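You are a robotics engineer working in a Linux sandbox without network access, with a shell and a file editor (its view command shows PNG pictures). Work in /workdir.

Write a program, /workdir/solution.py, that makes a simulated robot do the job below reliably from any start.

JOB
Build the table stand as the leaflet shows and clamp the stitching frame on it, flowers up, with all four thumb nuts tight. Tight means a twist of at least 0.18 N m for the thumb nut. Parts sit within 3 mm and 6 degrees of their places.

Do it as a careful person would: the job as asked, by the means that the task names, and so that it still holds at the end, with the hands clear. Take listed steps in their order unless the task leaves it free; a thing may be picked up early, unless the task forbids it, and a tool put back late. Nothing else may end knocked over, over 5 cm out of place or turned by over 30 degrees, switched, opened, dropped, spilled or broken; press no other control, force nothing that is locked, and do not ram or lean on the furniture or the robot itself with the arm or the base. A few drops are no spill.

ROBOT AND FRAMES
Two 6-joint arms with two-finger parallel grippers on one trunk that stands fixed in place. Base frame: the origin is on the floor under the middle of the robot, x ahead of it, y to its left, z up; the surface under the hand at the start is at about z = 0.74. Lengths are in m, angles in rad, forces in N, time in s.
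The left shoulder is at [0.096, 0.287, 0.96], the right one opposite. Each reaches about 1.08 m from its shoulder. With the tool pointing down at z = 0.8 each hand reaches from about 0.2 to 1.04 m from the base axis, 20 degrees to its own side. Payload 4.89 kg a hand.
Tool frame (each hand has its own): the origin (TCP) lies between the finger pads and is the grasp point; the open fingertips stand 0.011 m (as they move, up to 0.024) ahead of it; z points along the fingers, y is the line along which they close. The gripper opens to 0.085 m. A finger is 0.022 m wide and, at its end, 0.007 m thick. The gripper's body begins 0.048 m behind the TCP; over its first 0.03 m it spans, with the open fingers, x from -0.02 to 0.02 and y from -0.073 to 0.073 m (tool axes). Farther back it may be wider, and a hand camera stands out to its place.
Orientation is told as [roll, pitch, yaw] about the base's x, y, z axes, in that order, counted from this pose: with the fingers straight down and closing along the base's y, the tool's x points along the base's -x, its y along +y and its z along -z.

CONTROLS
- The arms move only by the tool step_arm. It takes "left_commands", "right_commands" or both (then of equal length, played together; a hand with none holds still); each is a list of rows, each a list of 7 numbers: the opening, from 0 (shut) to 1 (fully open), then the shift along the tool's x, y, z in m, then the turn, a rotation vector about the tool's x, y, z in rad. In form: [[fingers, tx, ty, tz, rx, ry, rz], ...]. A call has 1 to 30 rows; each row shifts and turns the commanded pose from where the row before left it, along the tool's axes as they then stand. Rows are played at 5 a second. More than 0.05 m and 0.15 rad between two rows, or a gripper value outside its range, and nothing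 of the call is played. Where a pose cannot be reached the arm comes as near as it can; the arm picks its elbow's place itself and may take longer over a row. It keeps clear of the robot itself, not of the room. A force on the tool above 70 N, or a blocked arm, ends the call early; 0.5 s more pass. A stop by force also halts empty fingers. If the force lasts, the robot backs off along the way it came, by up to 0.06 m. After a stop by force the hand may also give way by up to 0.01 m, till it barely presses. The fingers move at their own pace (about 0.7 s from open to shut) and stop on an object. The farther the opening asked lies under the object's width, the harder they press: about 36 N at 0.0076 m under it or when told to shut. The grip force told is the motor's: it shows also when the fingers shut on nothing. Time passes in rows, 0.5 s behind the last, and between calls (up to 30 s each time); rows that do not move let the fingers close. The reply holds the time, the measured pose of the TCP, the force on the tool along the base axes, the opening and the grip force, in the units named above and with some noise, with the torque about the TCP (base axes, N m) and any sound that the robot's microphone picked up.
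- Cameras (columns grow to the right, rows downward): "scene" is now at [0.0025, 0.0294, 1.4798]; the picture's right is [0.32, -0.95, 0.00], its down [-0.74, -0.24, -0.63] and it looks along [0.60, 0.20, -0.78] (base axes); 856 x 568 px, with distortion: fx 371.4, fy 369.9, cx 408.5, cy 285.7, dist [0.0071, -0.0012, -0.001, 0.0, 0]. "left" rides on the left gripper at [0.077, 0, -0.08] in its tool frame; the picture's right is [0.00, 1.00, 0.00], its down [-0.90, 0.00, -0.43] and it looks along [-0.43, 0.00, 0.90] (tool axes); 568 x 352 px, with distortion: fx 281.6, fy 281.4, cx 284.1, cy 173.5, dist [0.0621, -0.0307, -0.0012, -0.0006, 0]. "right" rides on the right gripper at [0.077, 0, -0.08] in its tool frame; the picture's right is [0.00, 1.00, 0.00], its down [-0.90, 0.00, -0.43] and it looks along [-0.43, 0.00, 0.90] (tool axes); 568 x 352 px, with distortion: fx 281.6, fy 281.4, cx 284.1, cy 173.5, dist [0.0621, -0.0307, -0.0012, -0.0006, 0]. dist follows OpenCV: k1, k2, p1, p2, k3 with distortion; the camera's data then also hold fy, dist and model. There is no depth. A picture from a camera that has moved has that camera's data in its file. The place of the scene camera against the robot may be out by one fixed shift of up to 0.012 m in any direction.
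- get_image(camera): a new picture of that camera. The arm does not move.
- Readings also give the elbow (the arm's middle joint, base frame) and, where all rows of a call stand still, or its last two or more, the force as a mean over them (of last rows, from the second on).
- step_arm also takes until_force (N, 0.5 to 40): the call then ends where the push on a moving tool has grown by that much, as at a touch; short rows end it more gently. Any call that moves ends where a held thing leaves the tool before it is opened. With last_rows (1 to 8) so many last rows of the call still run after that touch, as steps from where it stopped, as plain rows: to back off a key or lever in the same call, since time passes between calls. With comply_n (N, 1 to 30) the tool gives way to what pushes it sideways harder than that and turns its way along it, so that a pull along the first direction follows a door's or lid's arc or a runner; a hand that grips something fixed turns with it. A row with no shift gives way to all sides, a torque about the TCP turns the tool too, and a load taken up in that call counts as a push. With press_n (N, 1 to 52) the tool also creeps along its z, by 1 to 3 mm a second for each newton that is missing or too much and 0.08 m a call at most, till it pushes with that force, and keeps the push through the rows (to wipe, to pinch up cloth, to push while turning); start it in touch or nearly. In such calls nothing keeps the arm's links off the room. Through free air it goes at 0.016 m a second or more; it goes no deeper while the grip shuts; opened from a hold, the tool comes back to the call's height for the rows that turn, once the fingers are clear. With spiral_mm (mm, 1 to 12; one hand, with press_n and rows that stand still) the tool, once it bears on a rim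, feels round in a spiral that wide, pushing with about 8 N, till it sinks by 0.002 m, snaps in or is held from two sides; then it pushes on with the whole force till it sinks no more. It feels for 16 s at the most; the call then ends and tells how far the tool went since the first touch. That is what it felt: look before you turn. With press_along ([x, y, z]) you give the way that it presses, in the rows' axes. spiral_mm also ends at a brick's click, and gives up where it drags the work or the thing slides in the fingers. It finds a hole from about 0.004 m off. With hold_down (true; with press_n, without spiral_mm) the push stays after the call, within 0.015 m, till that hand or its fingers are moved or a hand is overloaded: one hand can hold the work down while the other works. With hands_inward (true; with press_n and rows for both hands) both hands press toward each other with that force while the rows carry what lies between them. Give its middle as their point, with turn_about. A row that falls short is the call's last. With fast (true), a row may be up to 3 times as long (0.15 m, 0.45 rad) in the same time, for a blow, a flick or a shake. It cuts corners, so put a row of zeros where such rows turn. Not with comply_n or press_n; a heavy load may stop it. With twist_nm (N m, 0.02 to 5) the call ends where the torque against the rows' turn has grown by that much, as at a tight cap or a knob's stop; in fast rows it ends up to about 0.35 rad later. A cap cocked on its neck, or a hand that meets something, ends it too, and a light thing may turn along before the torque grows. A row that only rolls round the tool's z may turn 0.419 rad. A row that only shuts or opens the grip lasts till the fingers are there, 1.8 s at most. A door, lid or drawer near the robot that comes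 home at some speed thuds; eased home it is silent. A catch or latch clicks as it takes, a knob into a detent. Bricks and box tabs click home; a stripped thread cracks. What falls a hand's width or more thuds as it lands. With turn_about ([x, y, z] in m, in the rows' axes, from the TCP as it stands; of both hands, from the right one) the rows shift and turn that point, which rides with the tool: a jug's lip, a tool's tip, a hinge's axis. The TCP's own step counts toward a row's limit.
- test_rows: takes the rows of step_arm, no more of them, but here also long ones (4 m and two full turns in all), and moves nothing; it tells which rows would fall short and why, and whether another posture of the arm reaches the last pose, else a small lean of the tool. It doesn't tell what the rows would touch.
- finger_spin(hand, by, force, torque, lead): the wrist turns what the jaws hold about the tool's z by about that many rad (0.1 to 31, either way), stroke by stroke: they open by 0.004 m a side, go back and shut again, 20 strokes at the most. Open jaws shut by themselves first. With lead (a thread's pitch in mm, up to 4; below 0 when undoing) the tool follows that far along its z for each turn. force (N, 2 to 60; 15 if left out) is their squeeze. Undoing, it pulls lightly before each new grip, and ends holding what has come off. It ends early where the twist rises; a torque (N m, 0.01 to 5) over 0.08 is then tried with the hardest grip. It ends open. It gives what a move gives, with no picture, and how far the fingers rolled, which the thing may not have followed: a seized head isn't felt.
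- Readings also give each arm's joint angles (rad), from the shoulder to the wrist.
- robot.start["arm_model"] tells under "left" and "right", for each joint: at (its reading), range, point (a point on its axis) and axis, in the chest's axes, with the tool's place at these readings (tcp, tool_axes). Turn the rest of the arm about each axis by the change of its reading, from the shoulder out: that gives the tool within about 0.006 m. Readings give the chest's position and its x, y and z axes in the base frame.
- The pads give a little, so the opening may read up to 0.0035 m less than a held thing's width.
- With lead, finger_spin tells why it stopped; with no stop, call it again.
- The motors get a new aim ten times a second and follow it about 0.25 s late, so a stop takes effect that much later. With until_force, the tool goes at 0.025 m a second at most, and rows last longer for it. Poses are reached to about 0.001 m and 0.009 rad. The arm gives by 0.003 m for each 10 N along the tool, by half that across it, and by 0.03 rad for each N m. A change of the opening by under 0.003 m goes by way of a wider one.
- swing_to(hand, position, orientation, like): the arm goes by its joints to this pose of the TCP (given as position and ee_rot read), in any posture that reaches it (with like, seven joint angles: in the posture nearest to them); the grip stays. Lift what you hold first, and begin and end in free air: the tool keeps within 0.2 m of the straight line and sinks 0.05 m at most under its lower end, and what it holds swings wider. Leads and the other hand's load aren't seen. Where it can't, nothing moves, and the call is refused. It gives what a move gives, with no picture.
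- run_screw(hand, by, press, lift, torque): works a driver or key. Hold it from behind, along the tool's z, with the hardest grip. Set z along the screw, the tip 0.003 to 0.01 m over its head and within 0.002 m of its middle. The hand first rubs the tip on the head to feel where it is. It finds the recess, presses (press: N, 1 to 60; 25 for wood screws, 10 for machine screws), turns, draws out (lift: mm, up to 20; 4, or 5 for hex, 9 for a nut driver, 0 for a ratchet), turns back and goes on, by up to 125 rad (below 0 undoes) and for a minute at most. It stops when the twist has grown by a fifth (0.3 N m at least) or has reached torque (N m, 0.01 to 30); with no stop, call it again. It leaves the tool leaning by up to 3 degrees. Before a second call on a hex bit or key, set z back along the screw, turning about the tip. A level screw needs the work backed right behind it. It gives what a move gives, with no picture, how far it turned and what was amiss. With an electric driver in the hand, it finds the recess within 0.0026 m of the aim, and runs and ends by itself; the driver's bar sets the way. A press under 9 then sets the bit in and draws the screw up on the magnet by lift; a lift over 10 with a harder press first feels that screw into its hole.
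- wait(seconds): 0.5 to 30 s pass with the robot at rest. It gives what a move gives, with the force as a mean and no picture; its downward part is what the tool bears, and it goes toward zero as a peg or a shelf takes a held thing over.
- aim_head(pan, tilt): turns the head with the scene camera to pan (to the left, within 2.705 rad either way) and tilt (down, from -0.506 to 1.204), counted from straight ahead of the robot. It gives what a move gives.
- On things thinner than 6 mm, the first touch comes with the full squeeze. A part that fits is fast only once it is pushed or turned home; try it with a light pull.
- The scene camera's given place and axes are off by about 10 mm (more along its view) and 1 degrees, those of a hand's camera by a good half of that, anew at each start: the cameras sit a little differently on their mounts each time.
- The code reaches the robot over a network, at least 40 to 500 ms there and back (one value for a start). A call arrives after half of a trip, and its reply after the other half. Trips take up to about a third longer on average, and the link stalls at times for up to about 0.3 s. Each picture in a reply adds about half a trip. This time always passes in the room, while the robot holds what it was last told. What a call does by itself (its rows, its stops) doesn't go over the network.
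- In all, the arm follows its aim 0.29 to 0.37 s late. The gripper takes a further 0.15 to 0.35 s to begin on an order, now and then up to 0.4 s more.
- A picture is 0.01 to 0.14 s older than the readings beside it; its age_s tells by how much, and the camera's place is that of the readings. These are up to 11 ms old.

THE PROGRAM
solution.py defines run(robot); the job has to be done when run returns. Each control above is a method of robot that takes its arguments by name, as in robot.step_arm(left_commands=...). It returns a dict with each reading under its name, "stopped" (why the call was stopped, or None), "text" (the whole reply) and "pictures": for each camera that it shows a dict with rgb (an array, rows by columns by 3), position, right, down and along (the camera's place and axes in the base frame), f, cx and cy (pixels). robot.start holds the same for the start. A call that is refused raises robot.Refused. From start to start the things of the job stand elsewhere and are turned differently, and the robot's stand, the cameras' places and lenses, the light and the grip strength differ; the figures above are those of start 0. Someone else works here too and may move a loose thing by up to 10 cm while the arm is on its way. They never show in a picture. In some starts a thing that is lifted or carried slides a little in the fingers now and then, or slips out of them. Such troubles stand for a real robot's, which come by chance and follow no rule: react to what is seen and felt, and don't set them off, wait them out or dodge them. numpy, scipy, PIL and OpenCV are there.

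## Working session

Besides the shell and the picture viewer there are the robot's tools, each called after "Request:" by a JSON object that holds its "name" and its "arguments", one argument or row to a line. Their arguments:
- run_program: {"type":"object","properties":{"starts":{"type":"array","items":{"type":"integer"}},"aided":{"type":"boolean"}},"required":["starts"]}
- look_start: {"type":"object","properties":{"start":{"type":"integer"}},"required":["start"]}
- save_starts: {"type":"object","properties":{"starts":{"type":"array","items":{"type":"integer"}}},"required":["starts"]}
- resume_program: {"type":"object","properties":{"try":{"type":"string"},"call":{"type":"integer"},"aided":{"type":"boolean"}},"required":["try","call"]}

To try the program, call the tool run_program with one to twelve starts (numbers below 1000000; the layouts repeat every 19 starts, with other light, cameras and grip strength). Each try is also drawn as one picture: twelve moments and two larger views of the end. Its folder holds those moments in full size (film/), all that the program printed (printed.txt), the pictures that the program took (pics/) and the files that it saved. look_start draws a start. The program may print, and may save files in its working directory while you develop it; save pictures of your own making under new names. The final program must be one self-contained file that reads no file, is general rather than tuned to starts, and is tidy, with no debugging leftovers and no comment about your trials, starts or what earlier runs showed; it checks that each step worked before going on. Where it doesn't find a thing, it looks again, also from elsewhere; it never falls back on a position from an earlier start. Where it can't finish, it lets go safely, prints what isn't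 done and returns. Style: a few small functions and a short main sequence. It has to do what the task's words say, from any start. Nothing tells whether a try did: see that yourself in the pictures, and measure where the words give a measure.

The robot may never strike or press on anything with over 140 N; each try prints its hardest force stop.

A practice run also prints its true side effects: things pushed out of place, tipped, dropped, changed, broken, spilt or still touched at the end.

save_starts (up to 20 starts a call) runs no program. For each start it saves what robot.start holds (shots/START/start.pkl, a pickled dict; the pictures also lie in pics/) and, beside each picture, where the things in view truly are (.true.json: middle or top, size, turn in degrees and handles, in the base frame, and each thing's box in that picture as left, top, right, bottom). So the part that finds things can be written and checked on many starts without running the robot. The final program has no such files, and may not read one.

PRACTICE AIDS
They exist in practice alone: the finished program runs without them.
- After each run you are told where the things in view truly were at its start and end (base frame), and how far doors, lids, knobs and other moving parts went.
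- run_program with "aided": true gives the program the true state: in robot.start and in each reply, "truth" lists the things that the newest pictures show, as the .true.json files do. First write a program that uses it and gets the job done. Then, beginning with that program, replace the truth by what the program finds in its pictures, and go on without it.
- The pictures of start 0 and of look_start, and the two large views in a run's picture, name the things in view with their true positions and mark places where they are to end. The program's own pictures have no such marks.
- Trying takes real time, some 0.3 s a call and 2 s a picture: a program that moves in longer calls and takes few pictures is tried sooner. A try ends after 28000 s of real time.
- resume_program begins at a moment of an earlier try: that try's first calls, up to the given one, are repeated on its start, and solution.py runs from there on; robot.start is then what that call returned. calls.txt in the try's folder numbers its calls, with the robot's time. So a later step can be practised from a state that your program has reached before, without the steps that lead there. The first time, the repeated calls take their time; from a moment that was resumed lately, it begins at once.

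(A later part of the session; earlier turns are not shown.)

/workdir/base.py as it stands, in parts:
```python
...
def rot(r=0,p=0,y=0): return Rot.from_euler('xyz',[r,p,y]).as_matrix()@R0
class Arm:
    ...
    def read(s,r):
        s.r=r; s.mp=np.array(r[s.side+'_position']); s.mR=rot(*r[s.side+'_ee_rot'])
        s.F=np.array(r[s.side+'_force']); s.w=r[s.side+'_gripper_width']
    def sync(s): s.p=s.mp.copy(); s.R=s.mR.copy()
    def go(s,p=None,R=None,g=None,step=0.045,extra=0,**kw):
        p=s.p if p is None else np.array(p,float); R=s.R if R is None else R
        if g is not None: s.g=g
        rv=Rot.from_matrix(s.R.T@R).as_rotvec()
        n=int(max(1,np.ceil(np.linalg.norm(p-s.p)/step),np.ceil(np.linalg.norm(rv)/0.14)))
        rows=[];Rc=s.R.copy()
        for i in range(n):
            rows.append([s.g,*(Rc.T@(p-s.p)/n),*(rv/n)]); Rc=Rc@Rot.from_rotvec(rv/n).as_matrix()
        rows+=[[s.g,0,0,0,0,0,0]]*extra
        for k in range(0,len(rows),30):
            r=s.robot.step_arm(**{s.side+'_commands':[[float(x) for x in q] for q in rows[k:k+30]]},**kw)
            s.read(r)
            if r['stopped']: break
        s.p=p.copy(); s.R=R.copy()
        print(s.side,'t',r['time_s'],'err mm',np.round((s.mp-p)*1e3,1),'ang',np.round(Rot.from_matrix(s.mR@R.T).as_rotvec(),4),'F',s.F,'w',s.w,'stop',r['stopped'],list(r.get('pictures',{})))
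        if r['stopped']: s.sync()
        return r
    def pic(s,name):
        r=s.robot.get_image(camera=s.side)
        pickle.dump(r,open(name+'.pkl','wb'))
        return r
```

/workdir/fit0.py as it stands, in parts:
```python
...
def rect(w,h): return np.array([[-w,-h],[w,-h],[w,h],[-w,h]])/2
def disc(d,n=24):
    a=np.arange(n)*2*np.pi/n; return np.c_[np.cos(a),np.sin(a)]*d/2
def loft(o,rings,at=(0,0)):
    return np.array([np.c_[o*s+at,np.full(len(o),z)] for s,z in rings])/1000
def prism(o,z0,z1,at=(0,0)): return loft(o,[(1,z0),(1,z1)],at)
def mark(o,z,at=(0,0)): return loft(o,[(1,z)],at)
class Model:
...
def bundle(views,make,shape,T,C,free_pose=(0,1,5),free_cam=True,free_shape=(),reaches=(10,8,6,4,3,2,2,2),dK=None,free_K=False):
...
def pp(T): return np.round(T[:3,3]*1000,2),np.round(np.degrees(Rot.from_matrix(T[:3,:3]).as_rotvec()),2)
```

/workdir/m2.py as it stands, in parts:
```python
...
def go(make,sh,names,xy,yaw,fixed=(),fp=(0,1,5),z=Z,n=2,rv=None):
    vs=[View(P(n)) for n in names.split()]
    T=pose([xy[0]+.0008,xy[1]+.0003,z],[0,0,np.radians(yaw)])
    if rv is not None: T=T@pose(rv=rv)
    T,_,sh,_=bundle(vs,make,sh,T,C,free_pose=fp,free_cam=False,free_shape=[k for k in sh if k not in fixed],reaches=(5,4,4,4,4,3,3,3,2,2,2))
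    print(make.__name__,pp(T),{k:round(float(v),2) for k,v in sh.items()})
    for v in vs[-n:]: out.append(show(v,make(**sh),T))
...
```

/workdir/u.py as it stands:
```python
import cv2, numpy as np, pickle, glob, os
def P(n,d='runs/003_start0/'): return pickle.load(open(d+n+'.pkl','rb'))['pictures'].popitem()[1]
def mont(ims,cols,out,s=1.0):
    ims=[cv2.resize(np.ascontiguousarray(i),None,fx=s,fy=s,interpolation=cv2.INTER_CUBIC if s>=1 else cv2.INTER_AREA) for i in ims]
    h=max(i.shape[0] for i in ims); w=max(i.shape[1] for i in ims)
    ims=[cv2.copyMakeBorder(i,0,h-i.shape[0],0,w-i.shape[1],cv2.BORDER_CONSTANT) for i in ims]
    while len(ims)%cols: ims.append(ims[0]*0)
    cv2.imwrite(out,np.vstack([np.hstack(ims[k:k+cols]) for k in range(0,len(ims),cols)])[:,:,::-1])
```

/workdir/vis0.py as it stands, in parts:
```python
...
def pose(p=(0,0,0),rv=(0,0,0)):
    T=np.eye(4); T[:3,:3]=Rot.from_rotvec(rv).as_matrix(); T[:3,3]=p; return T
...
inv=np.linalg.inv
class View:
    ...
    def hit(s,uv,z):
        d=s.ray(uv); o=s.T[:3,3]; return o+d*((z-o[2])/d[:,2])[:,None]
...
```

View /workdir/v/a.png

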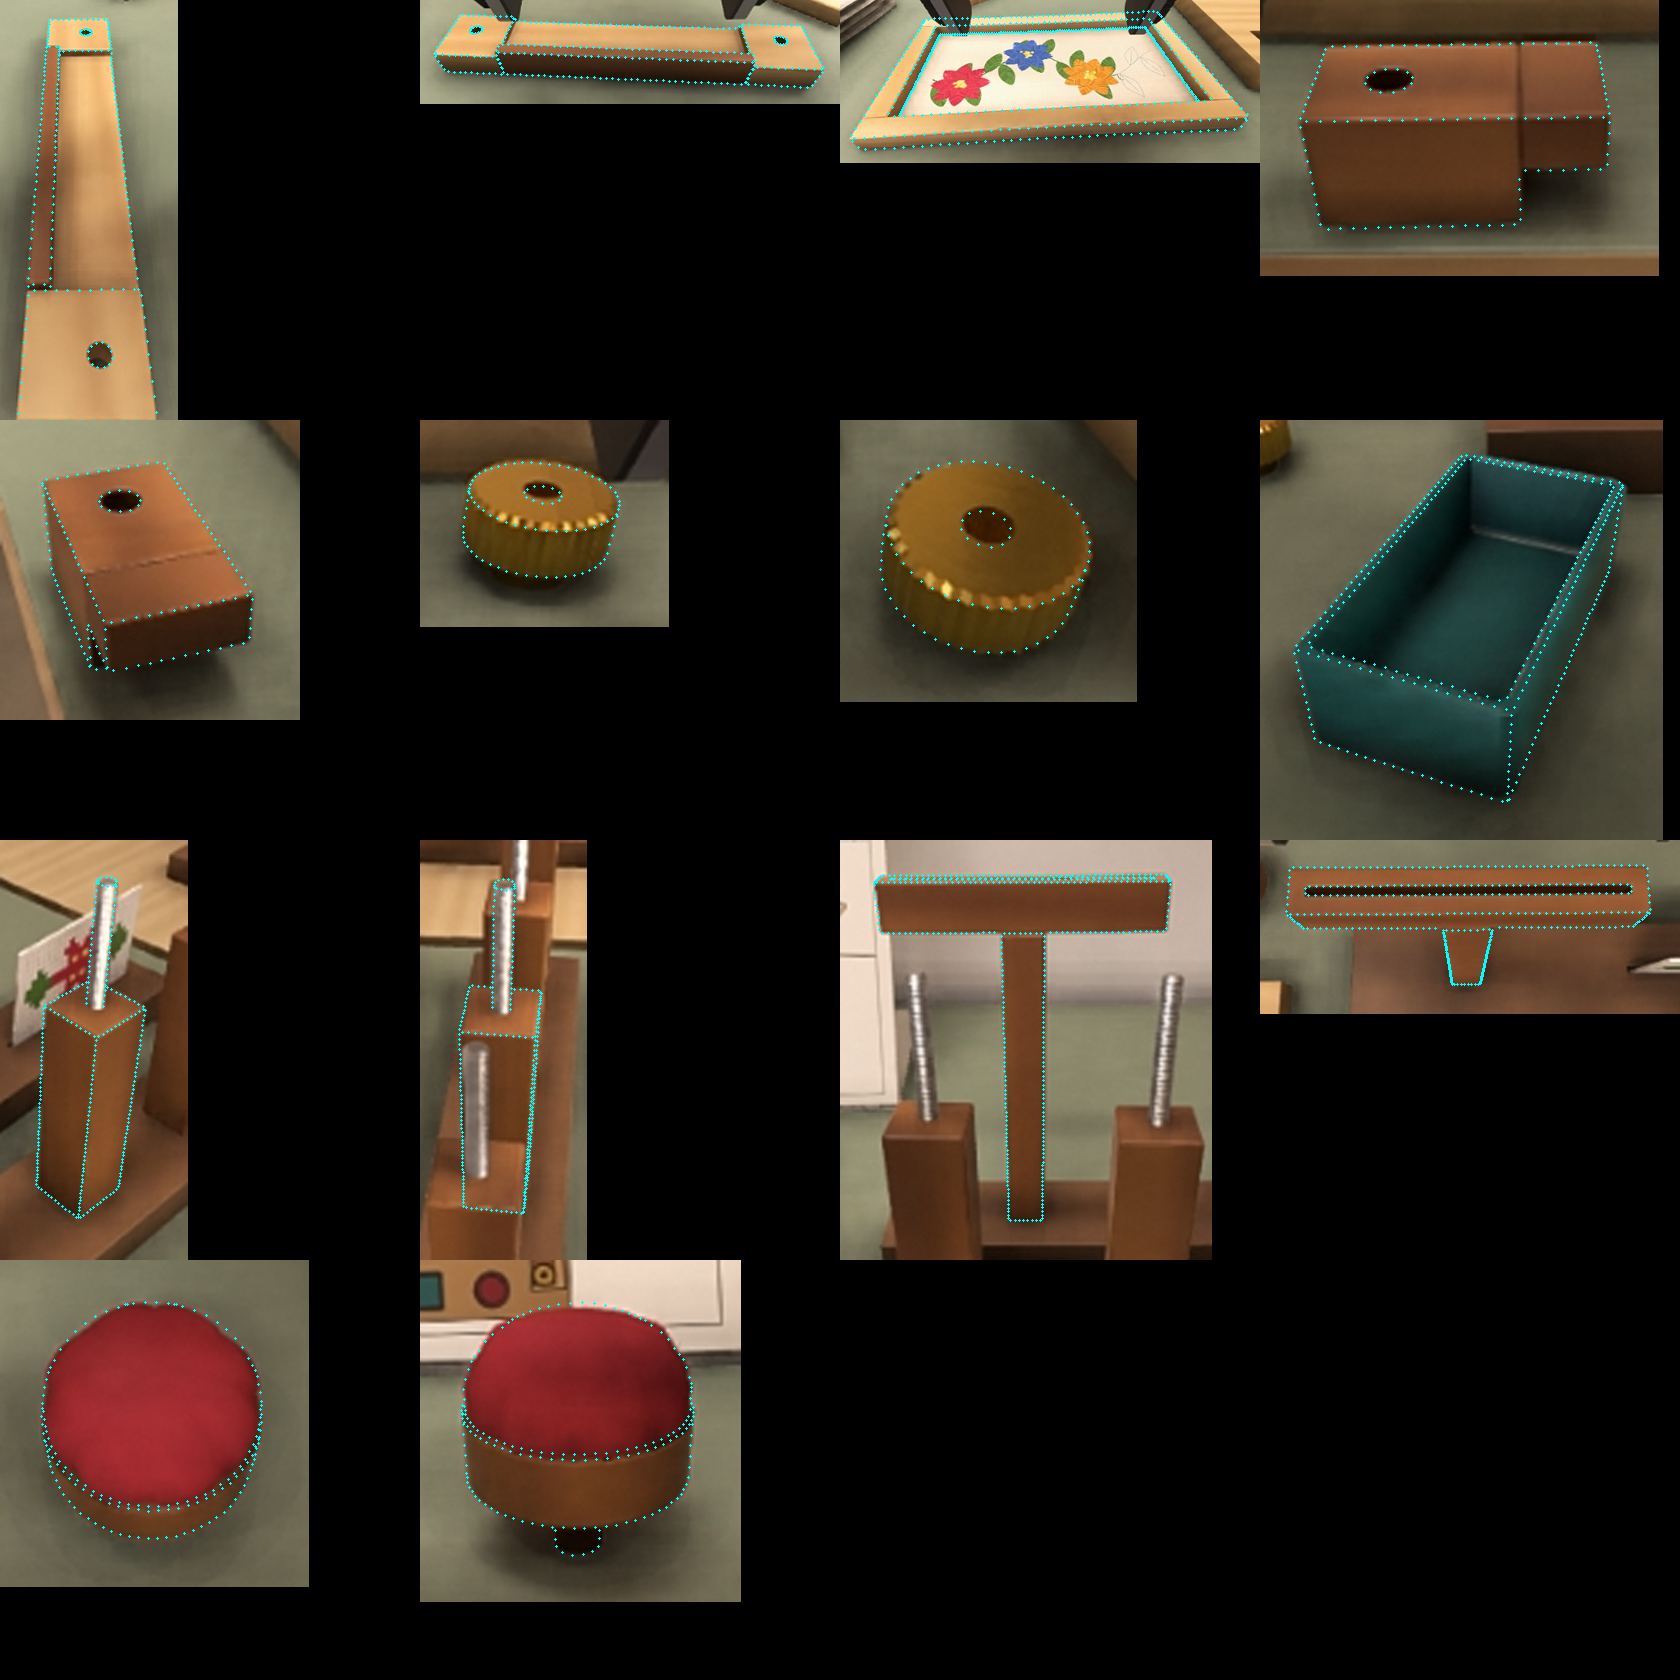

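```bash
cd /workdir
sed -i "s/^        print(s.side,/        print(s.side,/" base.py
cat base.py > solution.py; cat >> solution.py <<'EOF'
import builtins
LOG=open('log.txt','w')
def print(*a): builtins.print(*a,file=LOG,flush=True)
def run(robot):
    L=Arm(robot,'left'); Rr=Arm(robot,'right')
    Rr.go([0.45,-0.5,1.06])
    L.go([0.6,0.2,0.95]); 
    for i in range(3): L.go()
    r=robot.wait(seconds=1.0); print(r['left_position'],r['left_ee_rot'])
    for d in ([.001,0,0],[.001,0,0],[0,.001,0],[0,.001,0],[0,0,-.001],[0,0,-.001],[0,0,-.01],[0,0,-.01],[0,0,-.01],[0.1,0,0],[-.1,0,0],[0.1,0,0],[-.1,0,0]):
        L.go(L.p+d); L.go()
    print('slow')
    for d in ([0.1,0,0],[-.1,0,0],[0,0,-0.05],[0,0,.05]):
        L.go(L.p+d,step=0.01); L.go()
    for g in (1,.7,.5,.3,.1,0):
        L.go(g=g); L.pic('g%d'%(g*100))
    L.go(g=.5)
    print(robot.test_rows(left_commands=[[1,-0.6,0,0,0,0,0]]))
    R=rot(0,0,np.radians(-3.8))
    L.go([0.69725,-0.02398,0.98],R)
    L.go([0.69725,-0.02398,0.93],R); L.pic('leg0')
    L.go([0.69725,-0.02398,0.8511],R,step=.02)
    L.go(g=0); L.pic('leg1')
    for i in range(4): L.go(L.p+[0,0,.005])
    L.go(L.p+[0,0,.14]); L.pic('leg2')
    L.go([0.63194+.097,0.26031-.115,0.99],rot())
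    L.go([0.63194+.097,0.26031-.115,0.875],rot()); L.pic('leg3')
    for i in range(13): 
        r=L.go(L.p+[0,0,-.002],extra=2); print(r['left_ft_torque'],r['text'][-200:] if i==12 else '')
    L.pic('leg4')
    L.go(g=.5); L.go(L.p+[0,0,.1]); r=L.pic('leg5')
EOF
```

```text
(no output)
```

Request:
{"name": "run_program", "arguments": {
  "starts": [0]
}}

```text
start 0: the program ran to its end; ended at 88 s after 86 calls; force stops 0; side effects: none; picture: runs/004_start0/film.png
truly, at the start (base frame, m): stand board middle [0.631, 0.26, 0.751], turned -90.0 degrees; stand leg middle [0.7, 0.043, 0.819], turned -93.0 degrees; toe clamp middle [0.435, 0.227, 0.75], turned 1.0 degrees; stand leg middle [0.696, -0.024, 0.819], turned -93.0 degrees; toe clamp middle [0.457, 0.011, 0.75], turned 134.0 degrees; stand leg middle [0.692, -0.09, 0.819], turned -93.0 degrees; toe clamp middle [0.611, 0.064, 0.75], turned 176.0 degrees; stand leg middle [0.689, -0.157, 0.819], turned -93.0 degrees; toe clamp middle [0.443, -0.068, 0.75], turned -149.0 degrees; side bar middle [0.717, 0.621, 0.75], turned 44.0 degrees; side bar middle [0.839, 0.361, 0.75], turned 7.0 degrees; stitching frame middle [0.518, 0.57, 0.747], turned -87.0 degrees; needle dish middle [0.53, -0.08, 0.752], turned 158.0 degrees; pincushion middle [0.834, 0.148, 0.762], turned 87.0 degrees; chart post middle [0.781, 0.015, 0.823], turned -90.0 degrees; stitch chart card middle [0.779, -0.12, 0.78], turned -90.0 degrees
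truly, at the end (base frame, m): stand board middle [0.631, 0.26, 0.751], turned -90.0 degrees; stand leg middle [0.7, 0.043, 0.819], turned -93.0 degrees; toe clamp middle [0.435, 0.227, 0.75], turned 1.0 degrees; stand leg middle [0.728, 0.145, 0.821], turned -90.0 degrees; toe clamp middle [0.457, 0.011, 0.75], turned 134.0 degrees; stand leg middle [0.692, -0.09, 0.819], turned -93.0 degrees; toe clamp middle [0.611, 0.064, 0.75], turned 176.0 degrees; stand leg middle [0.689, -0.157, 0.819], turned -93.0 degrees; toe clamp middle [0.443, -0.068, 0.75], turned -149.0 degrees; side bar middle [0.839, 0.361, 0.75], turned 7.0 degrees; stitching frame middle [0.518, 0.57, 0.747], turned -87.0 degrees; needle dish middle [0.53, -0.08, 0.752], turned 158.0 degrees; pincushion middle [0.834, 0.148, 0.762], turned 87.0 degrees; chart post middle [0.781, 0.015, 0.823], turned -90.0 degrees; stitch chart card middle [0.779, -0.12, 0.78], turned -90.0 degrees; thumb nut middle [0.451, 0.069, 0.748], turned -7.0 degrees
```

```bash
cd /workdir; cat runs/004_start0/log.txt | sed 's/stop None \[\]//'; python3 -c "
from u import *
d='runs/004_start0/'
mont([P(n,d)['rgb'][::-1,::-1] for n in 'g70 g30 g0 leg1 leg2 leg3'.split()],3,'v/a.png')"
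```

```text
right t 2.3 err mm [ 0.2 -0.5  0.5] ang [ 0.004 -0.003  0.   ] F [0.2 0.7 0. ] w 0.0853 
left t 4.2 err mm [1.7 1.8 1.3] ang [0.004 0.    0.   ] F [ 0.6  0.2 -0.1] w 0.0851 
left t 5.0 err mm [1.6 1.8 1.4] ang [0. 0. 0.] F [ 0.   0.9 -0.7] w 0.0851 
left t 5.9 err mm [1.6 1.8 1.5] ang [0. 0. 0.] F [ 0.1 -0.2 -0.2] w 0.0851 
left t 6.8 err mm [1.6 1.8 1.4] ang [0. 0. 0.] F [-0.6  0.8  0.7] w 0.0851 
[0.6016, 0.2018, 0.9514] [0.0, 0.0, 0.0]
left t 9.2 err mm [0.6 1.8 1.4] ang [0. 0. 0.] F [ 0.8 -0.3  0.6] w 0.0851 
left t 10.0 err mm [0.6 1.8 1.4] ang [0. 0. 0.] F [-0.3  1.6 -0.5] w 0.0851 
left t 10.9 err mm [0.9 0.9 1.3] ang [0. 0. 0.] F [ 1.  -0.1  0.7] w 0.0851 
left t 11.8 err mm [0.9 1.  1.4] ang [0. 0. 0.] F [ 0.  -0.1  0.7] w 0.0851 
left t 12.6 err mm [1.6 1.2 0.6] ang [0. 0. 0.] F [-0.7 -0.9  0.4] w 0.0851 
left t 13.5 err mm [1.6 1.1 0.7] ang [0. 0. 0.] F [ 0.9  0.2 -0.8] w 0.0851 
left t 14.3 err mm [0.5 0.  0.7] ang [0. 0. 0.] F [0.8 0.  0.2] w 0.0851 
left t 15.2 err mm [0.6 0.  0.6] ang [0. 0. 0.] F [-0.3 -0.5  0.3] w 0.0851 
left t 16.2 err mm [0.6 0.1 0.5] ang [0. 0. 0.] F [0.5 0.  0.5] w 0.0851 
left t 17.0 err mm [0.6 0.1 0.5] ang [0. 0. 0.] F [ 0.2 -0.9  0.2] w 0.0851 
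left t 17.9 err mm [0.5 0.1 0.4] ang [0. 0. 0.] F [-0.8  0.   0.2] w 0.0851 
left t 18.8 err mm [0.5 0.1 0.4] ang [0. 0. 0.] F [ 0.6 -0.2  0.3] w 0.0851 
left t 19.6 err mm [0.8 0.2 1.4] ang [0. 0. 0.] F [-0.1  0.3  0.3] w 0.0851 
left t 20.5 err mm [0.7 0.2 1.3] ang [0. 0. 0.] F [-0.3  1.6 -1.4] w 0.0851 
left t 21.3 err mm [0.4 0.3 1.3] ang [0. 0. 0.] F [-0.3 -1.1  0.1] w 0.0851 
left t 22.2 err mm [0.4 0.3 1.1] ang [0. 0. 0.] F [-1.   0.3 -1. ] w 0.0851 
left t 23.1 err mm [0.4 0.4 1.6] ang [0. 0. 0.] F [0.  0.9 0. ] w 0.0851 
left t 23.9 err mm [0.4 0.4 1.7] ang [0. 0. 0.] F [ 1.  -0.8  1.1] w 0.0851 
left t 25.2 err mm [ 0.6  1.5 -1.1] ang [0.    0.004 0.   ] F [-0.5  0.2 -0.9] w 0.0851 
left t 26.0 err mm [ 0.2  1.5 -1.2] ang [0. 0. 0.] F [-0.3  0.   0.6] w 0.0851 
left t 27.3 err mm [-1.1  1.9  1.4] ang [ 0.001 -0.003  0.   ] F [ 0.1 -0.1 -0.5] w 0.0851 
left t 28.1 err mm [-0.8  1.9  1.6] ang [0. 0. 0.] F [ 0.7  0.5 -0.4] w 0.0851 
left t 29.6 err mm [-2.2 -0.2  0.2] ang [0.    0.002 0.   ] F [-0.6  0.2 -0.3] w 0.0851 
left t 30.4 err mm [-2.4 -0.1  0.5] ang [0. 0. 0.] F [-0.3 -0.1  0.3] w 0.0851 
left t 31.7 err mm [-0.1  0.7  2.1] ang [ 0.    -0.004  0.   ] F [-1.2 -0.2 -0.1] w 0.0851 
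left t 32.5 err mm [-0.1  0.6  2.2] ang [0. 0. 0.] F [ 0.7  0.1 -0.3] w 0.0851 
slow
left t 35.2 err mm [-0.3 -0.8  0.3] ang [0.    0.002 0.   ] F [ 0.4 -0.7  0.3] w 0.0851 
left t 36.0 err mm [-0.4 -0.9  0.2] ang [0. 0. 0.] F [-0.4 -0.3  0.1] w 0.0851 
left t 38.7 err mm [0.7 0.7 0. ] ang [ 0.    -0.002  0.   ] F [0.1 1.3 0.5] w 0.0851 
left t 39.6 err mm [ 0.8  0.7 -0.1] ang [0. 0. 0.] F [-0.1  0.  -0.2] w 0.0851 
left t 41.4 err mm [ 1.2  0.1 -0.4] ang [0. 0. 0.] F [ 0.2  0.1 -0.3] w 0.0851 
left t 42.3 err mm [ 1.3  0.1 -0.3] ang [0. 0. 0.] F [ 0.4 -1.   0.4] w 0.0851 
left t 44.1 err mm [ 0.6  1.1 -0.7] ang [0. 0. 0.] F [-0.2  0.2  0.5] w 0.0851 
left t 45.0 err mm [ 0.5  1.  -0.8] ang [0. 0. 0.] F [-0.9 -0.1 -0.2] w 0.0851 
left t 45.9 err mm [ 0.5  1.  -0.8] ang [0. 0. 0.] F [0.  0.4 0.4] w 0.0851 
left t 47.4 err mm [ 0.5  1.  -0.8] ang [0. 0. 0.] F [-0.9 -0.4  0.4] w 0.0592 
left t 48.8 err mm [ 0.5  1.  -0.8] ang [0. 0. 0.] F [ 0.7  0.5 -0.8] w 0.0424 
left t 50.1 err mm [ 0.5  1.  -0.8] ang [0. 0. 0.] F [0.  0.  0.4] w 0.025 
left t 51.5 err mm [ 0.5  1.  -0.8] ang [0. 0. 0.] F [0.6 0.2 0.4] w 0.0089 
left t 52.8 err mm [ 0.5  1.  -0.8] ang [0. 0. 0.] F [0.  0.3 0.3] w 0.0 
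left t 54.4 err mm [ 0.5  1.  -0.8] ang [0. 0. 0.] F [-0.4  0.2 -0.1] w 0.0422 
{'stopped': None, 'text': 'left hand would fall short: row 1 (row 1: joint 3 at its end (1 is at the shoulder); short by 0.266 m and 0.0 rad; no clear posture reaches the last pose from here)', 'left hand would fall short': 'row 1 (row 1: joint 3 at its end (1 is at the shoulder); short by 0.266 m and 0.0 rad; no clear posture reaches the last pose from here)', 'pictures': {}}
left t 56.5 err mm [0.1 2.8 0.4] ang [0.0051 0.0017 0.0003] F [ 0.7 -0.6 -0.4] w 0.0422 
left t 57.5 err mm [ 0.2  0.8 -0.2] ang [0.0031 0.0018 0.0003] F [0.8 0.4 0.4] w 0.0422 
left t 59.1 err mm [ 0.7  0.1 -0.4] ang [0.0031 0.0018 0.0003] F [ 0.  -0.4  0.5] w 0.0422 
left t 60.4 err mm [ 0.9  0.1 -0.5] ang [0.0031 0.0018 0.0003] F [-0.3  0.6  0.6] w 0.0241 
left t 61.3 err mm [ 0.5 -0.1 -0.3] ang [0.0031 0.0018 0.0003] F [ 0.1 -0.1 -0.5] w 0.0241 
left t 62.2 err mm [ 1.  -0.  -0.2] ang [0.0031 0.0018 0.0003] F [-0.3  0.  -0.5] w 0.0241 
left t 63.0 err mm [ 0.6 -0.1 -0.6] ang [0.0031 0.0018 0.0003] F [-0.7  0.2 -1.2] w 0.0241 
left t 63.9 err mm [ 0.2  1.2 -0.3] ang [0.0031 0.0018 0.0003] F [ 0.5 -0.2 -0.4] w 0.0241 
left t 65.4 err mm [ 0.1 -0.1 -0.4] ang [0.0031 0.0018 0.0003] F [-0.1 -0.7 -0.8] w 0.0241 
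left t 66.9 err mm [-0.8  1.8 -0.4] ang [-0.005  0.    -0.004] F [-0.1 -0.2 -0.3] w 0.0241 
left t 68.2 err mm [-0.2  1.1  0.3] ang [-0.005  0.    -0.004] F [ 0.2  0.  -0.5] w 0.0241 
left t 69.5 err mm [0.1 1.4 0.2] ang [-0.005  0.    -0.004] F [ 0.8 -0.6 -0.7] w 0.0241 
[-0.02, 0.0, 0.01] 
left t 70.8 err mm [0.3 0.1 0. ] ang [-0.005  0.    -0.004] F [-0.1  0.2 -0.8] w 0.0241 
[0.04, 0.0, -0.02] 
left t 72.1 err mm [ 0.3  0.1 -0.3] ang [-0.005  0.    -0.004] F [ 0.2  0.2 -1. ] w 0.0241 
[0.0, -0.02, 0.02] 
left t 73.3 err mm [ 0.1  0.3 -0.3] ang [-0.005  0.    -0.004] F [ 0.3 -0.1 -0.4] w 0.0241 
[0.03, -0.03, 0.03] 
left t 74.6 err mm [ 0.8 -0.1  0.5] ang [-0.005 -0.002 -0.004] F [ 0.2 -0.3  0.8] w 0.0241 
[0.0, -0.11, 0.03] 
left t 75.8 err mm [0.9 0.3 0. ] ang [-0.004 -0.002 -0.004] F [ 0.3  0.2 -0.7] w 0.0241 
[0.01, -0.07, -0.02] 
left t 77.1 err mm [ 0.9  0.3 -0.2] ang [-0.004  0.    -0.004] F [ 1.3  0.2 -0.7] w 0.0241 
[0.03, -0.05, -0.01] 
left t 78.3 err mm [0.4 0.2 0.1] ang [-0.003 -0.005 -0.003] F [ 0.9 -0.4  0.3] w 0.0241 
[0.08, -0.19, 0.03] 
left t 79.6 err mm [ 0.2 -0.   0.1] ang [-0.002 -0.007 -0.004] F [ 2.   0.5 -0.5] w 0.0241 
[0.06, -0.23, 0.0] 
left t 80.9 err mm [ 0.2 -0.1  0. ] ang [-0.002 -0.007 -0.004] F [ 3.3  0.2 -0.9] w 0.0241 
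[0.07, -0.23, 0.02] 
left t 82.1 err mm [ 0.6 -0.1 -0.4] ang [-0.003 -0.003 -0.004] F [ 1.9  0.2 -0.2] w 0.0241 
[0.07, -0.14, 0.01] 
left t 83.4 err mm [ 0.4 -0.3  1.6] ang [-0.001 -0.005 -0.004] F [1.9 0.5 4.7] w 0.0241 
[0.12, -0.16, 0.01] 
left t 84.7 err mm [ 0.4 -0.4  3.6] ang [-0.    -0.005 -0.004] F [1.6 0.5 7.2] w 0.0241 
[0.16, -0.05, -0.03] nts allow a turn about the tool's z of: [3.142, -2.793]
chest position: [-0.0002, -0.0001, 0.9601]
chest axes: [[1.0, 0.0, 0.0002], [0.0, 1.0, 0.0], [-0.0002, 0.0, 1.0]]
head pan, tilt: [0.321, 0.888]
left t 86.6 err mm [ 0.2 -0.5  3.5] ang [ 0.001 -0.007 -0.003] F [-0.5 -0.5 -0.2] w 0.0427 
left t 87.9 err mm [ 1.2 -0.1 -0.5] ang [-0.002  0.002 -0.003] F [ 0.5 -0.8  0.5] w 0.0427 
```

View /workdir/v/a.png

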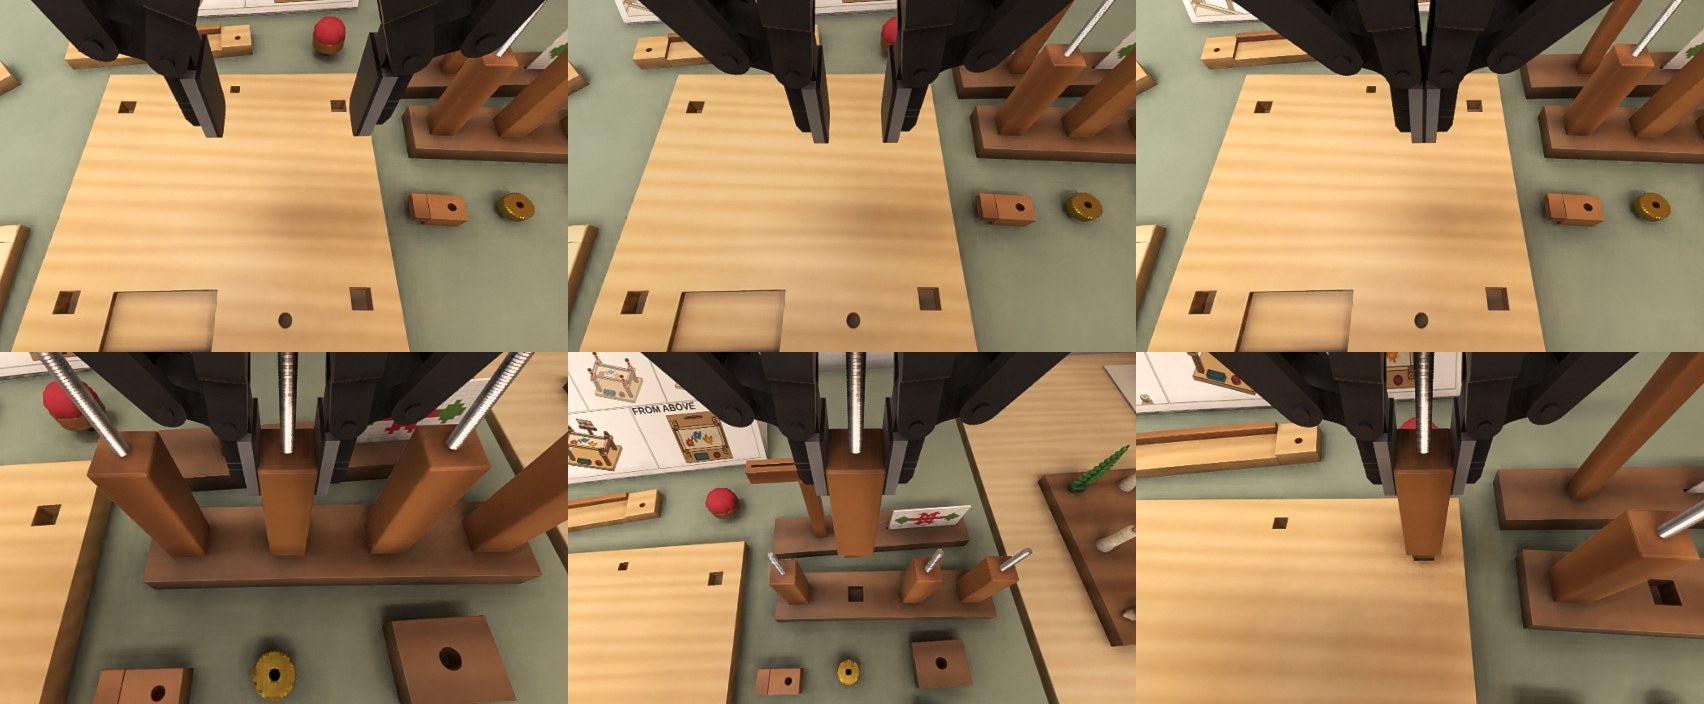

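```bash
cd /workdir; cat base.py > solution.py; cat >> solution.py <<'EOF'
import builtins
LOG=open('log.txt','w')
def print(*a): pass
def log(*a): builtins.print(*a,file=LOG,flush=True)
def run(robot):
    L=Arm(robot,'left')
    def rep(tag,pic=False):
        s=''
        if pic:
            c=robot.get_image(camera='left')['pictures']['left']; s=str(np.round(c['position']-L.mp,4))+str(c['right'])+str(c['along'])
        log(tag,np.round((L.mp-L.p)*1e3,1),L.r['left_ee_rot'],[j for j in L.r['left_joint angles']],s)
    L.go([0.6,0.2,0.95],extra=2); rep('go',1)
    for i in range(8): L.go(L.p+[.0005,0,0],extra=2); rep('x+.5',i%3==0)
    for i in range(6): L.go(L.p+[-.0005,0,0],extra=2); rep('x-.5')
    for i in range(8): L.go(L.p+[0,0,-.001],extra=2); rep('z-1',i%3==0)
    for i in range(6): L.go(L.p+[0,0,-.005],extra=2); rep('z-5')
    for i in range(4): L.go(L.p+[0,0,.015],step=.001,extra=2); rep('z+15 slow')
    for i in range(4): L.go(L.p+[0,0,-.015],step=.001,extra=2); rep('z-15 slow')
    for i in range(4): L.go(R=rot(0,0,.002*(i+1)),extra=2); rep('yaw',1)
    for i in range(3): L.go(R=rot(0,.002*(i+1),.008),extra=2); rep('pitch',1)
EOF
```

```text
(no output)
```

Request:
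{"name": "run_program", "arguments": {
  "starts": [0]
}}

```text
start 0: the program ran to its end; ended at 82 s after 58 calls; force stops 0; side effects: none; picture: runs/005_start0/film.png
truly, at the start (base frame, m): stand board middle [0.631, 0.26, 0.751], turned -90.0 degrees; stand leg middle [0.7, 0.043, 0.819], turned -93.0 degrees; toe clamp middle [0.435, 0.227, 0.75], turned 1.0 degrees; stand leg middle [0.696, -0.024, 0.819], turned -93.0 degrees; toe clamp middle [0.457, 0.011, 0.75], turned 134.0 degrees; stand leg middle [0.692, -0.09, 0.819], turned -93.0 degrees; toe clamp middle [0.611, 0.064, 0.75], turned 176.0 degrees; stand leg middle [0.689, -0.157, 0.819], turned -93.0 degrees; toe clamp middle [0.443, -0.068, 0.75], turned -149.0 degrees; side bar middle [0.717, 0.621, 0.75], turned 44.0 degrees; side bar middle [0.839, 0.361, 0.75], turned 7.0 degrees; stitching frame middle [0.518, 0.57, 0.747], turned -87.0 degrees; needle dish middle [0.53, -0.08, 0.752], turned 158.0 degrees; pincushion middle [0.834, 0.148, 0.762], turned 87.0 degrees; chart post middle [0.781, 0.015, 0.823], turned -90.0 degrees; stitch chart card middle [0.779, -0.12, 0.78], turned -90.0 degrees
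truly, at the end (base frame, m): stand board middle [0.631, 0.26, 0.751], turned -90.0 degrees; stand leg middle [0.7, 0.043, 0.819], turned -93.0 degrees; toe clamp middle [0.435, 0.227, 0.75], turned 1.0 degrees; stand leg middle [0.696, -0.024, 0.819], turned -93.0 degrees; toe clamp middle [0.457, 0.011, 0.75], turned 134.0 degrees; stand leg middle [0.692, -0.09, 0.819], turned -93.0 degrees; toe clamp middle [0.611, 0.064, 0.75], turned 176.0 degrees; stand leg middle [0.689, -0.157, 0.819], turned -93.0 degrees; toe clamp middle [0.443, -0.068, 0.75], turned -149.0 degrees; side bar middle [0.717, 0.621, 0.75], turned 44.0 degrees; side bar middle [0.839, 0.361, 0.75], turned 7.0 degrees; stitching frame middle [0.518, 0.57, 0.747], turned -87.0 degrees; needle dish middle [0.53, -0.08, 0.752], turned 158.0 degrees; pincushion middle [0.834, 0.148, 0.762], turned 87.0 degrees; chart post middle [0.781, 0.015, 0.823], turned -90.0 degrees; stitch chart card middle [0.779, -0.12, 0.78], turned -90.0 degrees
```

```bash
cd /workdir; cat runs/005_start0/log.txt | tr -s ' '
```

```text
go [ 0.8 -1.4 -2.1] [0.0, 0.0, 0.0] [0.157, 0.284, 0.0, 1.758, 2.042, 1.571, 0.157] [-0.0763 0.0004 0.0795][ 0.001 1. -0. ][ 4.304e-01 -5.000e-04 -9.026e-01]
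x+.5 [ 0.2 -1.2 -1. ] [0.0, 0.0, 0.0] [0.157, 0.283, 0.0, 1.756, 2.04, 1.571, 0.157] [-0.0761 0.0001 0.0793][ 8.e-04 1.e+00 -0.e+00][ 4.306e-01 -5.000e-04 -9.026e-01]
x+.5 [-0.3 -1.2 -1.1] [0.0, 0.0, 0.0] [0.157, 0.283, 0.0, 1.756, 2.04, 1.571, 0.157] 
x+.5 [ 0.2 -0.8 -1.1] [0.0, 0.0, 0.0] [0.155, 0.284, 0.0, 1.754, 2.039, 1.571, 0.155] 
x+.5 [ 0.5 -0.5 -1.2] [0.0, 0.0, 0.0] [0.155, 0.286, 0.0, 1.752, 2.039, 1.571, 0.155] [-0.076 0.0004 0.0796][ 1.2e-03 1.0e+00 -4.0e-04][ 4.303e-01 -8.000e-04 -9.027e-01]
x+.5 [ 0. -0.5 -1.2] [0.0, 0.0, 0.0] [0.155, 0.286, 0.0, 1.752, 2.039, 1.571, 0.155] 
x+.5 [0.5 0.1 0. ] [0.0, 0.0, 0.0] [0.154, 0.288, 0.0, 1.749, 2.035, 1.571, 0.154] 
x+.5 [0. 0.1 0. ] [0.0, 0.0, 0.0] [0.154, 0.288, 0.0, 1.749, 2.035, 1.571, 0.154] [-0.076 0.0001 0.0791][ 7.e-04 1.e+00 -3.e-04][ 4.306e-01 -6.000e-04 -9.026e-01]
x+.5 [ 0.4 0.2 -0.3] [0.0, 0.0, 0.0] [0.154, 0.29, 0.0, 1.745, 2.035, 1.571, 0.154] 
x-.5 [ 0.9 0.2 -0.3] [0.0, 0.0, 0.0] [0.154, 0.29, 0.0, 1.745, 2.035, 1.571, 0.154] 
x-.5 [ 0.5 -0.3 -0.2] [0.0, 0.0, 0.0] [0.154, 0.288, 0.0, 1.749, 2.035, 1.571, 0.154] 
x-.5 [ 0.2 -0.5 -0.1] [0.0, 0.0, 0.0] [0.155, 0.286, 0.0, 1.751, 2.037, 1.571, 0.155] 
x-.5 [-0.8 0.2 -0.1] [0.0, 0.0, 0.0] [0.154, 0.283, 0.0, 1.754, 2.037, 1.571, 0.155] 
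x-.5 [-0.3 0.2 -0.1] [0.0, 0.0, 0.0] [0.154, 0.283, 0.0, 1.754, 2.037, 1.571, 0.154] 
x-.5 [ 0.2 0.2 -0.1] [0.0, 0.0, 0.0] [0.154, 0.283, 0.0, 1.754, 2.037, 1.571, 0.154] 
z-1 [ 0. 1. -0.1] [0.0, 0.0, 0.0] [0.154, 0.283, 0.0, 1.758, 2.04, 1.571, 0.154] [-0.0762 0.0005 0.0795][ 6.e-04 1.e+00 -3.e-04][ 4.304e-01 -5.000e-04 -9.026e-01]
z-1 [0. 1.1 0. ] [0.0, 0.0, 0.0] [0.154, 0.283, 0.0, 1.759, 2.042, 1.571, 0.154] 
z-1 [-0.1 1. 1. ] [0.0, 0.0, 0.0] [0.154, 0.283, 0.0, 1.759, 2.042, 1.571, 0.154] 
z-1 [ 0.4 0. -0.1] [0.0, 0.0, 0.0] [0.154, 0.286, 0.0, 1.759, 2.047, 1.571, 0.154] [-0.0763 0.0004 0.0793][ 9.e-04 1.e+00 -2.e-04][ 4.304e-01 -6.000e-04 -9.027e-01]
z-1 [ 0.4 0.2 -0.1] [0.0, 0.0, 0.0] [0.154, 0.288, 0.0, 1.761, 2.049, 1.571, 0.155] 
z-1 [ 0.4 0.2 -0.1] [0.0, 0.0, 0.0] [0.154, 0.29, 0.0, 1.763, 2.053, 1.571, 0.155] 
z-1 [ 0.2 0.3 -0.4] [0.0, 0.0, 0.0] [0.154, 0.29, 0.0, 1.765, 2.054, 1.571, 0.154] [-0.0763 0.0002 0.0797][ 8.e-04 1.e+00 -3.e-04][ 4.305e-01 -6.000e-04 -9.026e-01]
z-1 [ 0.3 0.1 -0.2] [0.0, 0.0, 0.0] [0.154, 0.291, 0.0, 1.766, 2.058, 1.571, 0.155] 
z-5 [ 0. 1.2 -0.6] [0.0, 0.0, 0.0] [0.154, 0.297, 0.0, 1.775, 2.07, 1.571, 0.154] 
z-5 [ 0.4 0. -0.6] [0.0, 0.0, 0.0] [0.155, 0.304, 0.0, 1.78, 2.082, 1.571, 0.155] 
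z-5 [0.1 0.8 0.4] [0.0, 0.0, 0.0] [0.154, 0.307, 0.0, 1.787, 2.094, 1.571, 0.154] 
z-5 [0.2 0.8 0.1] [0.0, 0.0, 0.0] [0.154, 0.314, 0.0, 1.792, 2.107, 1.571, 0.154] 
z-5 [ 0.5 -0.2 1.1] [0.0, 0.0, 0.0] [0.155, 0.321, 0.0, 1.796, 2.117, 1.571, 0.155] 
z-5 [0. 0.8 0.9] [0.0, 0.0, 0.0] [0.154, 0.325, 0.0, 1.805, 2.129, 1.571, 0.154] 
z+15 slow [ 1.6 -0.9 -0.8] [0.0, 0.0, 0.0] [0.155, 0.312, 0.0, 1.782, 2.094, 1.571, 0.155] 
z+15 slow [ 0.2 0. -1.6] [0.0, 0.0, 0.0] [0.155, 0.293, 0.0, 1.768, 2.061, 1.571, 0.155] 
z+15 slow [ 1. 0.3 -2.5] [0.0, 0.0, 0.0] [0.154, 0.279, 0.0, 1.747, 2.025, 1.571, 0.154] 
z+15 slow [ 0.7 0.6 -2.7] [0.0, 0.0, 0.0] [0.154, 0.264, 0.0, 1.724, 1.988, 1.571, 0.154] 
z-15 slow [ 0.9 0.5 -2.4] [0.0, 0.0, 0.0] [0.154, 0.279, 0.0, 1.747, 2.025, 1.571, 0.154] 
z-15 slow [ 0.1 0.3 -1.5] [0.0, 0.0, 0.0] [0.154, 0.293, 0.0, 1.768, 2.061, 1.571, 0.154] 
z-15 slow [ 1.2 0.5 -0.3] [0.0, 0.0, 0.0] [0.154, 0.311, 0.0, 1.784, 2.094, 1.571, 0.154] 
z-15 slow [ 0. 0.8 -0.7] [0.0, 0.0, 0.0] [0.154, 0.326, 0.0, 1.806, 2.135, 1.571, 0.154] 
yaw [ 0. 0.8 -0.7] [0.0, 0.0, 0.0] [0.154, 0.326, 0.0, 1.806, 2.135, 1.571, 0.154] [-0.0762 0.0004 0.0792][ 6.e-04 1.e+00 -2.e-04][ 4.306e-01 -4.000e-04 -9.026e-01]
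yaw [ 0. 0.8 -0.7] [0.0, 0.0, 0.0] [0.154, 0.326, 0.0, 1.806, 2.135, 1.571, 0.154] [-0.0762 0.0004 0.0792][ 6.e-04 1.e+00 -2.e-04][ 4.306e-01 -4.000e-04 -9.026e-01]
yaw [ 1. 0.3 -0.6] [0.0, 0.0, 0.009] [0.154, 0.33, 0.0, 1.803, 2.133, 1.571, 0.162] [-0.0759 -0.0002 0.0792][-8.2e-03 1.0e+00 -5.0e-04][ 0.4305 0.0031 -0.9026]
yaw [ 1. 0.3 -0.6] [0.0, 0.0, 0.009] [0.154, 0.33, 0.0, 1.803, 2.133, 1.571, 0.162] [-0.0759 -0.0002 0.0792][-8.2e-03 1.0e+00 -5.0e-04][ 0.4305 0.0031 -0.9026]
pitch [ 1. 0.3 -0.6] [0.0, 0.0, 0.009] [0.154, 0.33, 0.0, 1.803, 2.133, 1.571, 0.162] [-0.0759 -0.0002 0.0792][-8.2e-03 1.0e+00 -5.0e-04][ 0.4305 0.0031 -0.9026]
pitch [ 1. 0.3 -0.6] [0.0, 0.0, 0.009] [0.154, 0.33, 0.0, 1.803, 2.133, 1.571, 0.162] [-0.0759 -0.0002 0.0792][-8.2e-03 1.0e+00 -5.0e-04][ 0.4305 0.0031 -0.9026]
pitch [ 1. 0.3 -0.6] [0.0, 0.0, 0.009] [0.154, 0.33, 0.0, 1.803, 2.133, 1.571, 0.162] [-0.0759 -0.0002 0.0792][-8.2e-03 1.0e+00 -5.0e-04][ 0.4305 0.0031 -0.9026]
```

```bash
cd /workdir
cat > mods0.py <<'EOF'
from fit0 import *
C0=pickle.load(open('/workdir/C0.pkl','rb'))
M=dict(
bar=Model([prism(rect(38.6,38),0,16,(0,s*95)) for s in(-1,1)]+[prism(rect(31,152),0,12,(-4,0)),prism(rect(7.6,151),0,19.6,(15.5,0))],[mark(disc(7.5,12),16,(-4.5,s*97)) for s in(-1,1)],0.004),
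frame=Model([prism(rect(260,16),0,14,(0,s*67)) for s in(-1,1)]+[prism(rect(16,118),0,14,(s*122,0)) for s in(-1,1)]+[prism(rect(228,118),0,3)],[],0.006),
clamp=Model([prism(rect(23.7,32),0,20,(0,7)),prism(rect(23.7,14),10.5,20,(0,-16))],[mark(disc(7.6,12),20,(0,11))]),
nut=Model([prism(disc(25.7),6.3,15.6)],[mark(disc(6.4,12),16)]),
dish=Model([loft(rect(79,41),[(.96,0),(1,24)])],[mark(rect(74,36),24)]),
leg=Model([prism(rect(23.4,23.4),15,105),prism(disc(5.8,12),105,148)]),
post=Model([prism(rect(15.4,15.4),15,141),prism(rect(101.5,14),141,157)],[mark(rect(92,2.8),157)]),
pin=Model([prism(disc(40),15.5,28),prism(disc(9,12),0,15.5),loft(disc(39),[(np.cos(a),30+14.7*np.sin(a)) for a in np.linspace(-.1,1.4,7)])]))
def fit(pic,name,T):
    v=View(pic)
    return bundle([v],lambda:M[name],{},T,C0,free_pose=(0,1) if name in('nut','pin') else (0,1,5),free_cam=False,reaches=(8,6,4,3,2,2))[0]
EOF
python3 -c "
from mods0 import *
v=View(P('legs1'));v.C=C0;print(v.hit([[567-368,351-264]],.755))"
cat base.py > solution.py; cat >> solution.py <<'EOF'
import builtins,sys,io
sys.path.insert(0,'/workdir')
import fit0
from mods0 import fit,pose,inv,app,pp
LOG=open('log.txt','w')
def print(*a): pass
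fit0.print=print
def log(*a): builtins.print(*a,file=LOG,flush=True)
B=pose([0.63194,0.26031,0.76104],[0,0,np.radians(-89.94)]); Z=0.7391
def G(p,yaw):
    T=np.eye(4); T[:3,:3]=rot(0,0,np.radians(yaw)); T[:3,3]=np.array(p)/1000; return T
def goT(A,T,dz=0,**k): return A.go(T[:3,3]+[0,0,dz],T[:3,:3],**k)
def tail(r): return [l for l in r['text'].split('\n') if not l.startswith(('left_','right_','chest','head','time_s','left joints'))],r['stopped']
def job(A,name,xy,yaw,z0,g,opening,dest,lift,entry,n,press=12,safe=0.95,spiral=3):
    T=pose([xy[0]+.0008,xy[1]+.0003,Z+z0],[0,0,np.radians(yaw)])
    A.go([*A.p[:2],max(A.p[2],safe)],g=1)
    goT(A,T@g,safe-(T@g)[2,3],g=1)
    if name!='card':
        goT(A,T@g,0.07,extra=1); T=fit(A.pic(n+'a')['pictures'][A.side],name,T)
    goT(A,T@g,0.05,g=opening/85,extra=2)
    goT(A,T@g,step=.015,extra=1)
    H=np.eye(4);H[:3,:3]=A.mR;H[:3,3]=A.mp; gg=inv(T)@H
    r=A.go(g=0); log(n,'found',pp(T),'w',A.w,r[A.side+'_finger_force'],'F',A.F,'miss',np.round((H[:3,3]-(T@g)[:3,3])*1e3,1))
    e=g[:3,1]; gg[:3,3]-=e*(e@(gg[:3,3]-g[:3,3])); gg[:3,:3]=g[:3,:3]
    A.go(A.p+[0,0,.02],step=.005)
    D=B@dest@gg; h=max(lift,D[2,3]+entry+.02)
    A.go([*A.p[:2],h],extra=3); log('  F lifted',A.F,A.r[A.side+'_ft_torque']); A.pic(n+'b')
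    goT(A,D,h-D[2,3]); goT(A,D,entry+.003,extra=1,step=.02); A.pic(n+'c')
    log('  above',np.round((A.mp-D[:3,3])*1e3,1))
    t=A.r['time_s']
    r=A.go(press_n=press,spiral_mm=spiral); log('  in',np.round((A.mp-D[:3,3])*1e3,1),A.F,round(r['time_s']-t,1),tail(r)); A.sync()
    if name=='nut':
        for i in range(3):
            t=A.r['time_s']
            r=A.robot.finger_spin(hand=A.side,by=31,force=15,torque=0.25,lead=1.0); A.read(r); A.sync()
            log('  spin',np.round((A.mp-D[:3,3])*1e3,1),A.F,A.w,round(r['time_s']-t,1),tail(r))
            if i==1: break
    A.go(g=opening/85); A.go(A.p+[0,0,.05],step=.015,extra=1); A.pic(n+'d')
def run(robot):
    L=Arm(robot,'left'); Rr=Arm(robot,'right')
    Rr.go([0.45,-0.5,1.06])
    at=lambda x,y,z,yaw=0: pose(np.array([x,y,z])/1000,[0,0,np.radians(yaw)])
    job(L,'dish',(.53,-.08),158,0,G([0,0,35],180),60,at(-40,-112,-6),0.86,.006,'dish',safe=0.9)
    L.go(L.p+[0,0,.1],rot())
    job(L,'pin',(.834,.148),-90,0,G([0,0,41],90),60,at(55,-112,-15),0.88,.015,'pin')
    for i,(xy,s) in enumerate([((.7,.043),(-115,97)),((.696,-.024),(115,97)),((.692,-.09),(-115,-97)),((.689,-.157),(115,-97))]):
        job(L,'leg',xy,-93.8,0.005,G([0,0,107],90),45,at(*s,-15),1.02,.015,'leg%d'%i,safe=0.96)
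    job(L,'bar',(.839,.361),7,0,G([0,0,25],-90),55,at(119.5,0,90),0.95,.043,'bar0')
    job(L,'bar',(.717,.621),44,0,G([0,0,25],-90),55,at(-119.5,0,90,180),0.95,.043,'bar1')
    job(L,'frame',(.518,.57),-87,0,G([0,67,29],0),35,at(0,0,102),0.95,.008,'frame')
    for i,(xy,y,s,gy) in enumerate([((.435,.227),1,(-115,-86,106,180),-90),((.457,.011),134,(115,-86,106,180),-90),((.611,.064),176,(115,86,106,0),90),((.443,-.068),-149,(-115,86,106,0),90)]):
        job(L,'clamp',xy,y,0,G([0,9,29],gy),40,at(*s),0.95,.027,'clamp%d'%i)
        L.go(R=rot())
    for i,(xy,s) in enumerate([((.452,.1694),(-115,-97)),((.451,.069),(115,-97)),((.505,-.158),(115,97)),((.615,-.003),(-115,97))]):
        job(L,'nut',xy,-90,0,G([0,0,29],90),42,at(*s,126),0.95,.007,'nut%d'%i,press=6)
        L.go(R=rot())
    job(L,'post',(.781,.015),-90,0.005,G([0,0,167],180),35,at(0,122,-15),1.09,.015,'post',safe=0.98)
    job(L,'card',(.779,-.12),-90,0.008,G([0,0,68],0),22,at(0,122,130),1.02,.012,'card',safe=0.97,press=4)
EOF
```

```text
[[ 0.61393408 -0.00807836  0.755     ]]
```

```bash
cd /workdir; sed -i 's/((.457,.011),134,(115,-86,106,180),-90),((.611,.064),176,(115,86,106,0),90)/((.611,.064),176,(115,-86,106,180),-90),((.457,.011),134,(115,86,106,0),90)/; s/(.615,-.003)/(.6131,-.0084)/' solution.py; cp solution.py exp1.py
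```

```text
(no output)
```

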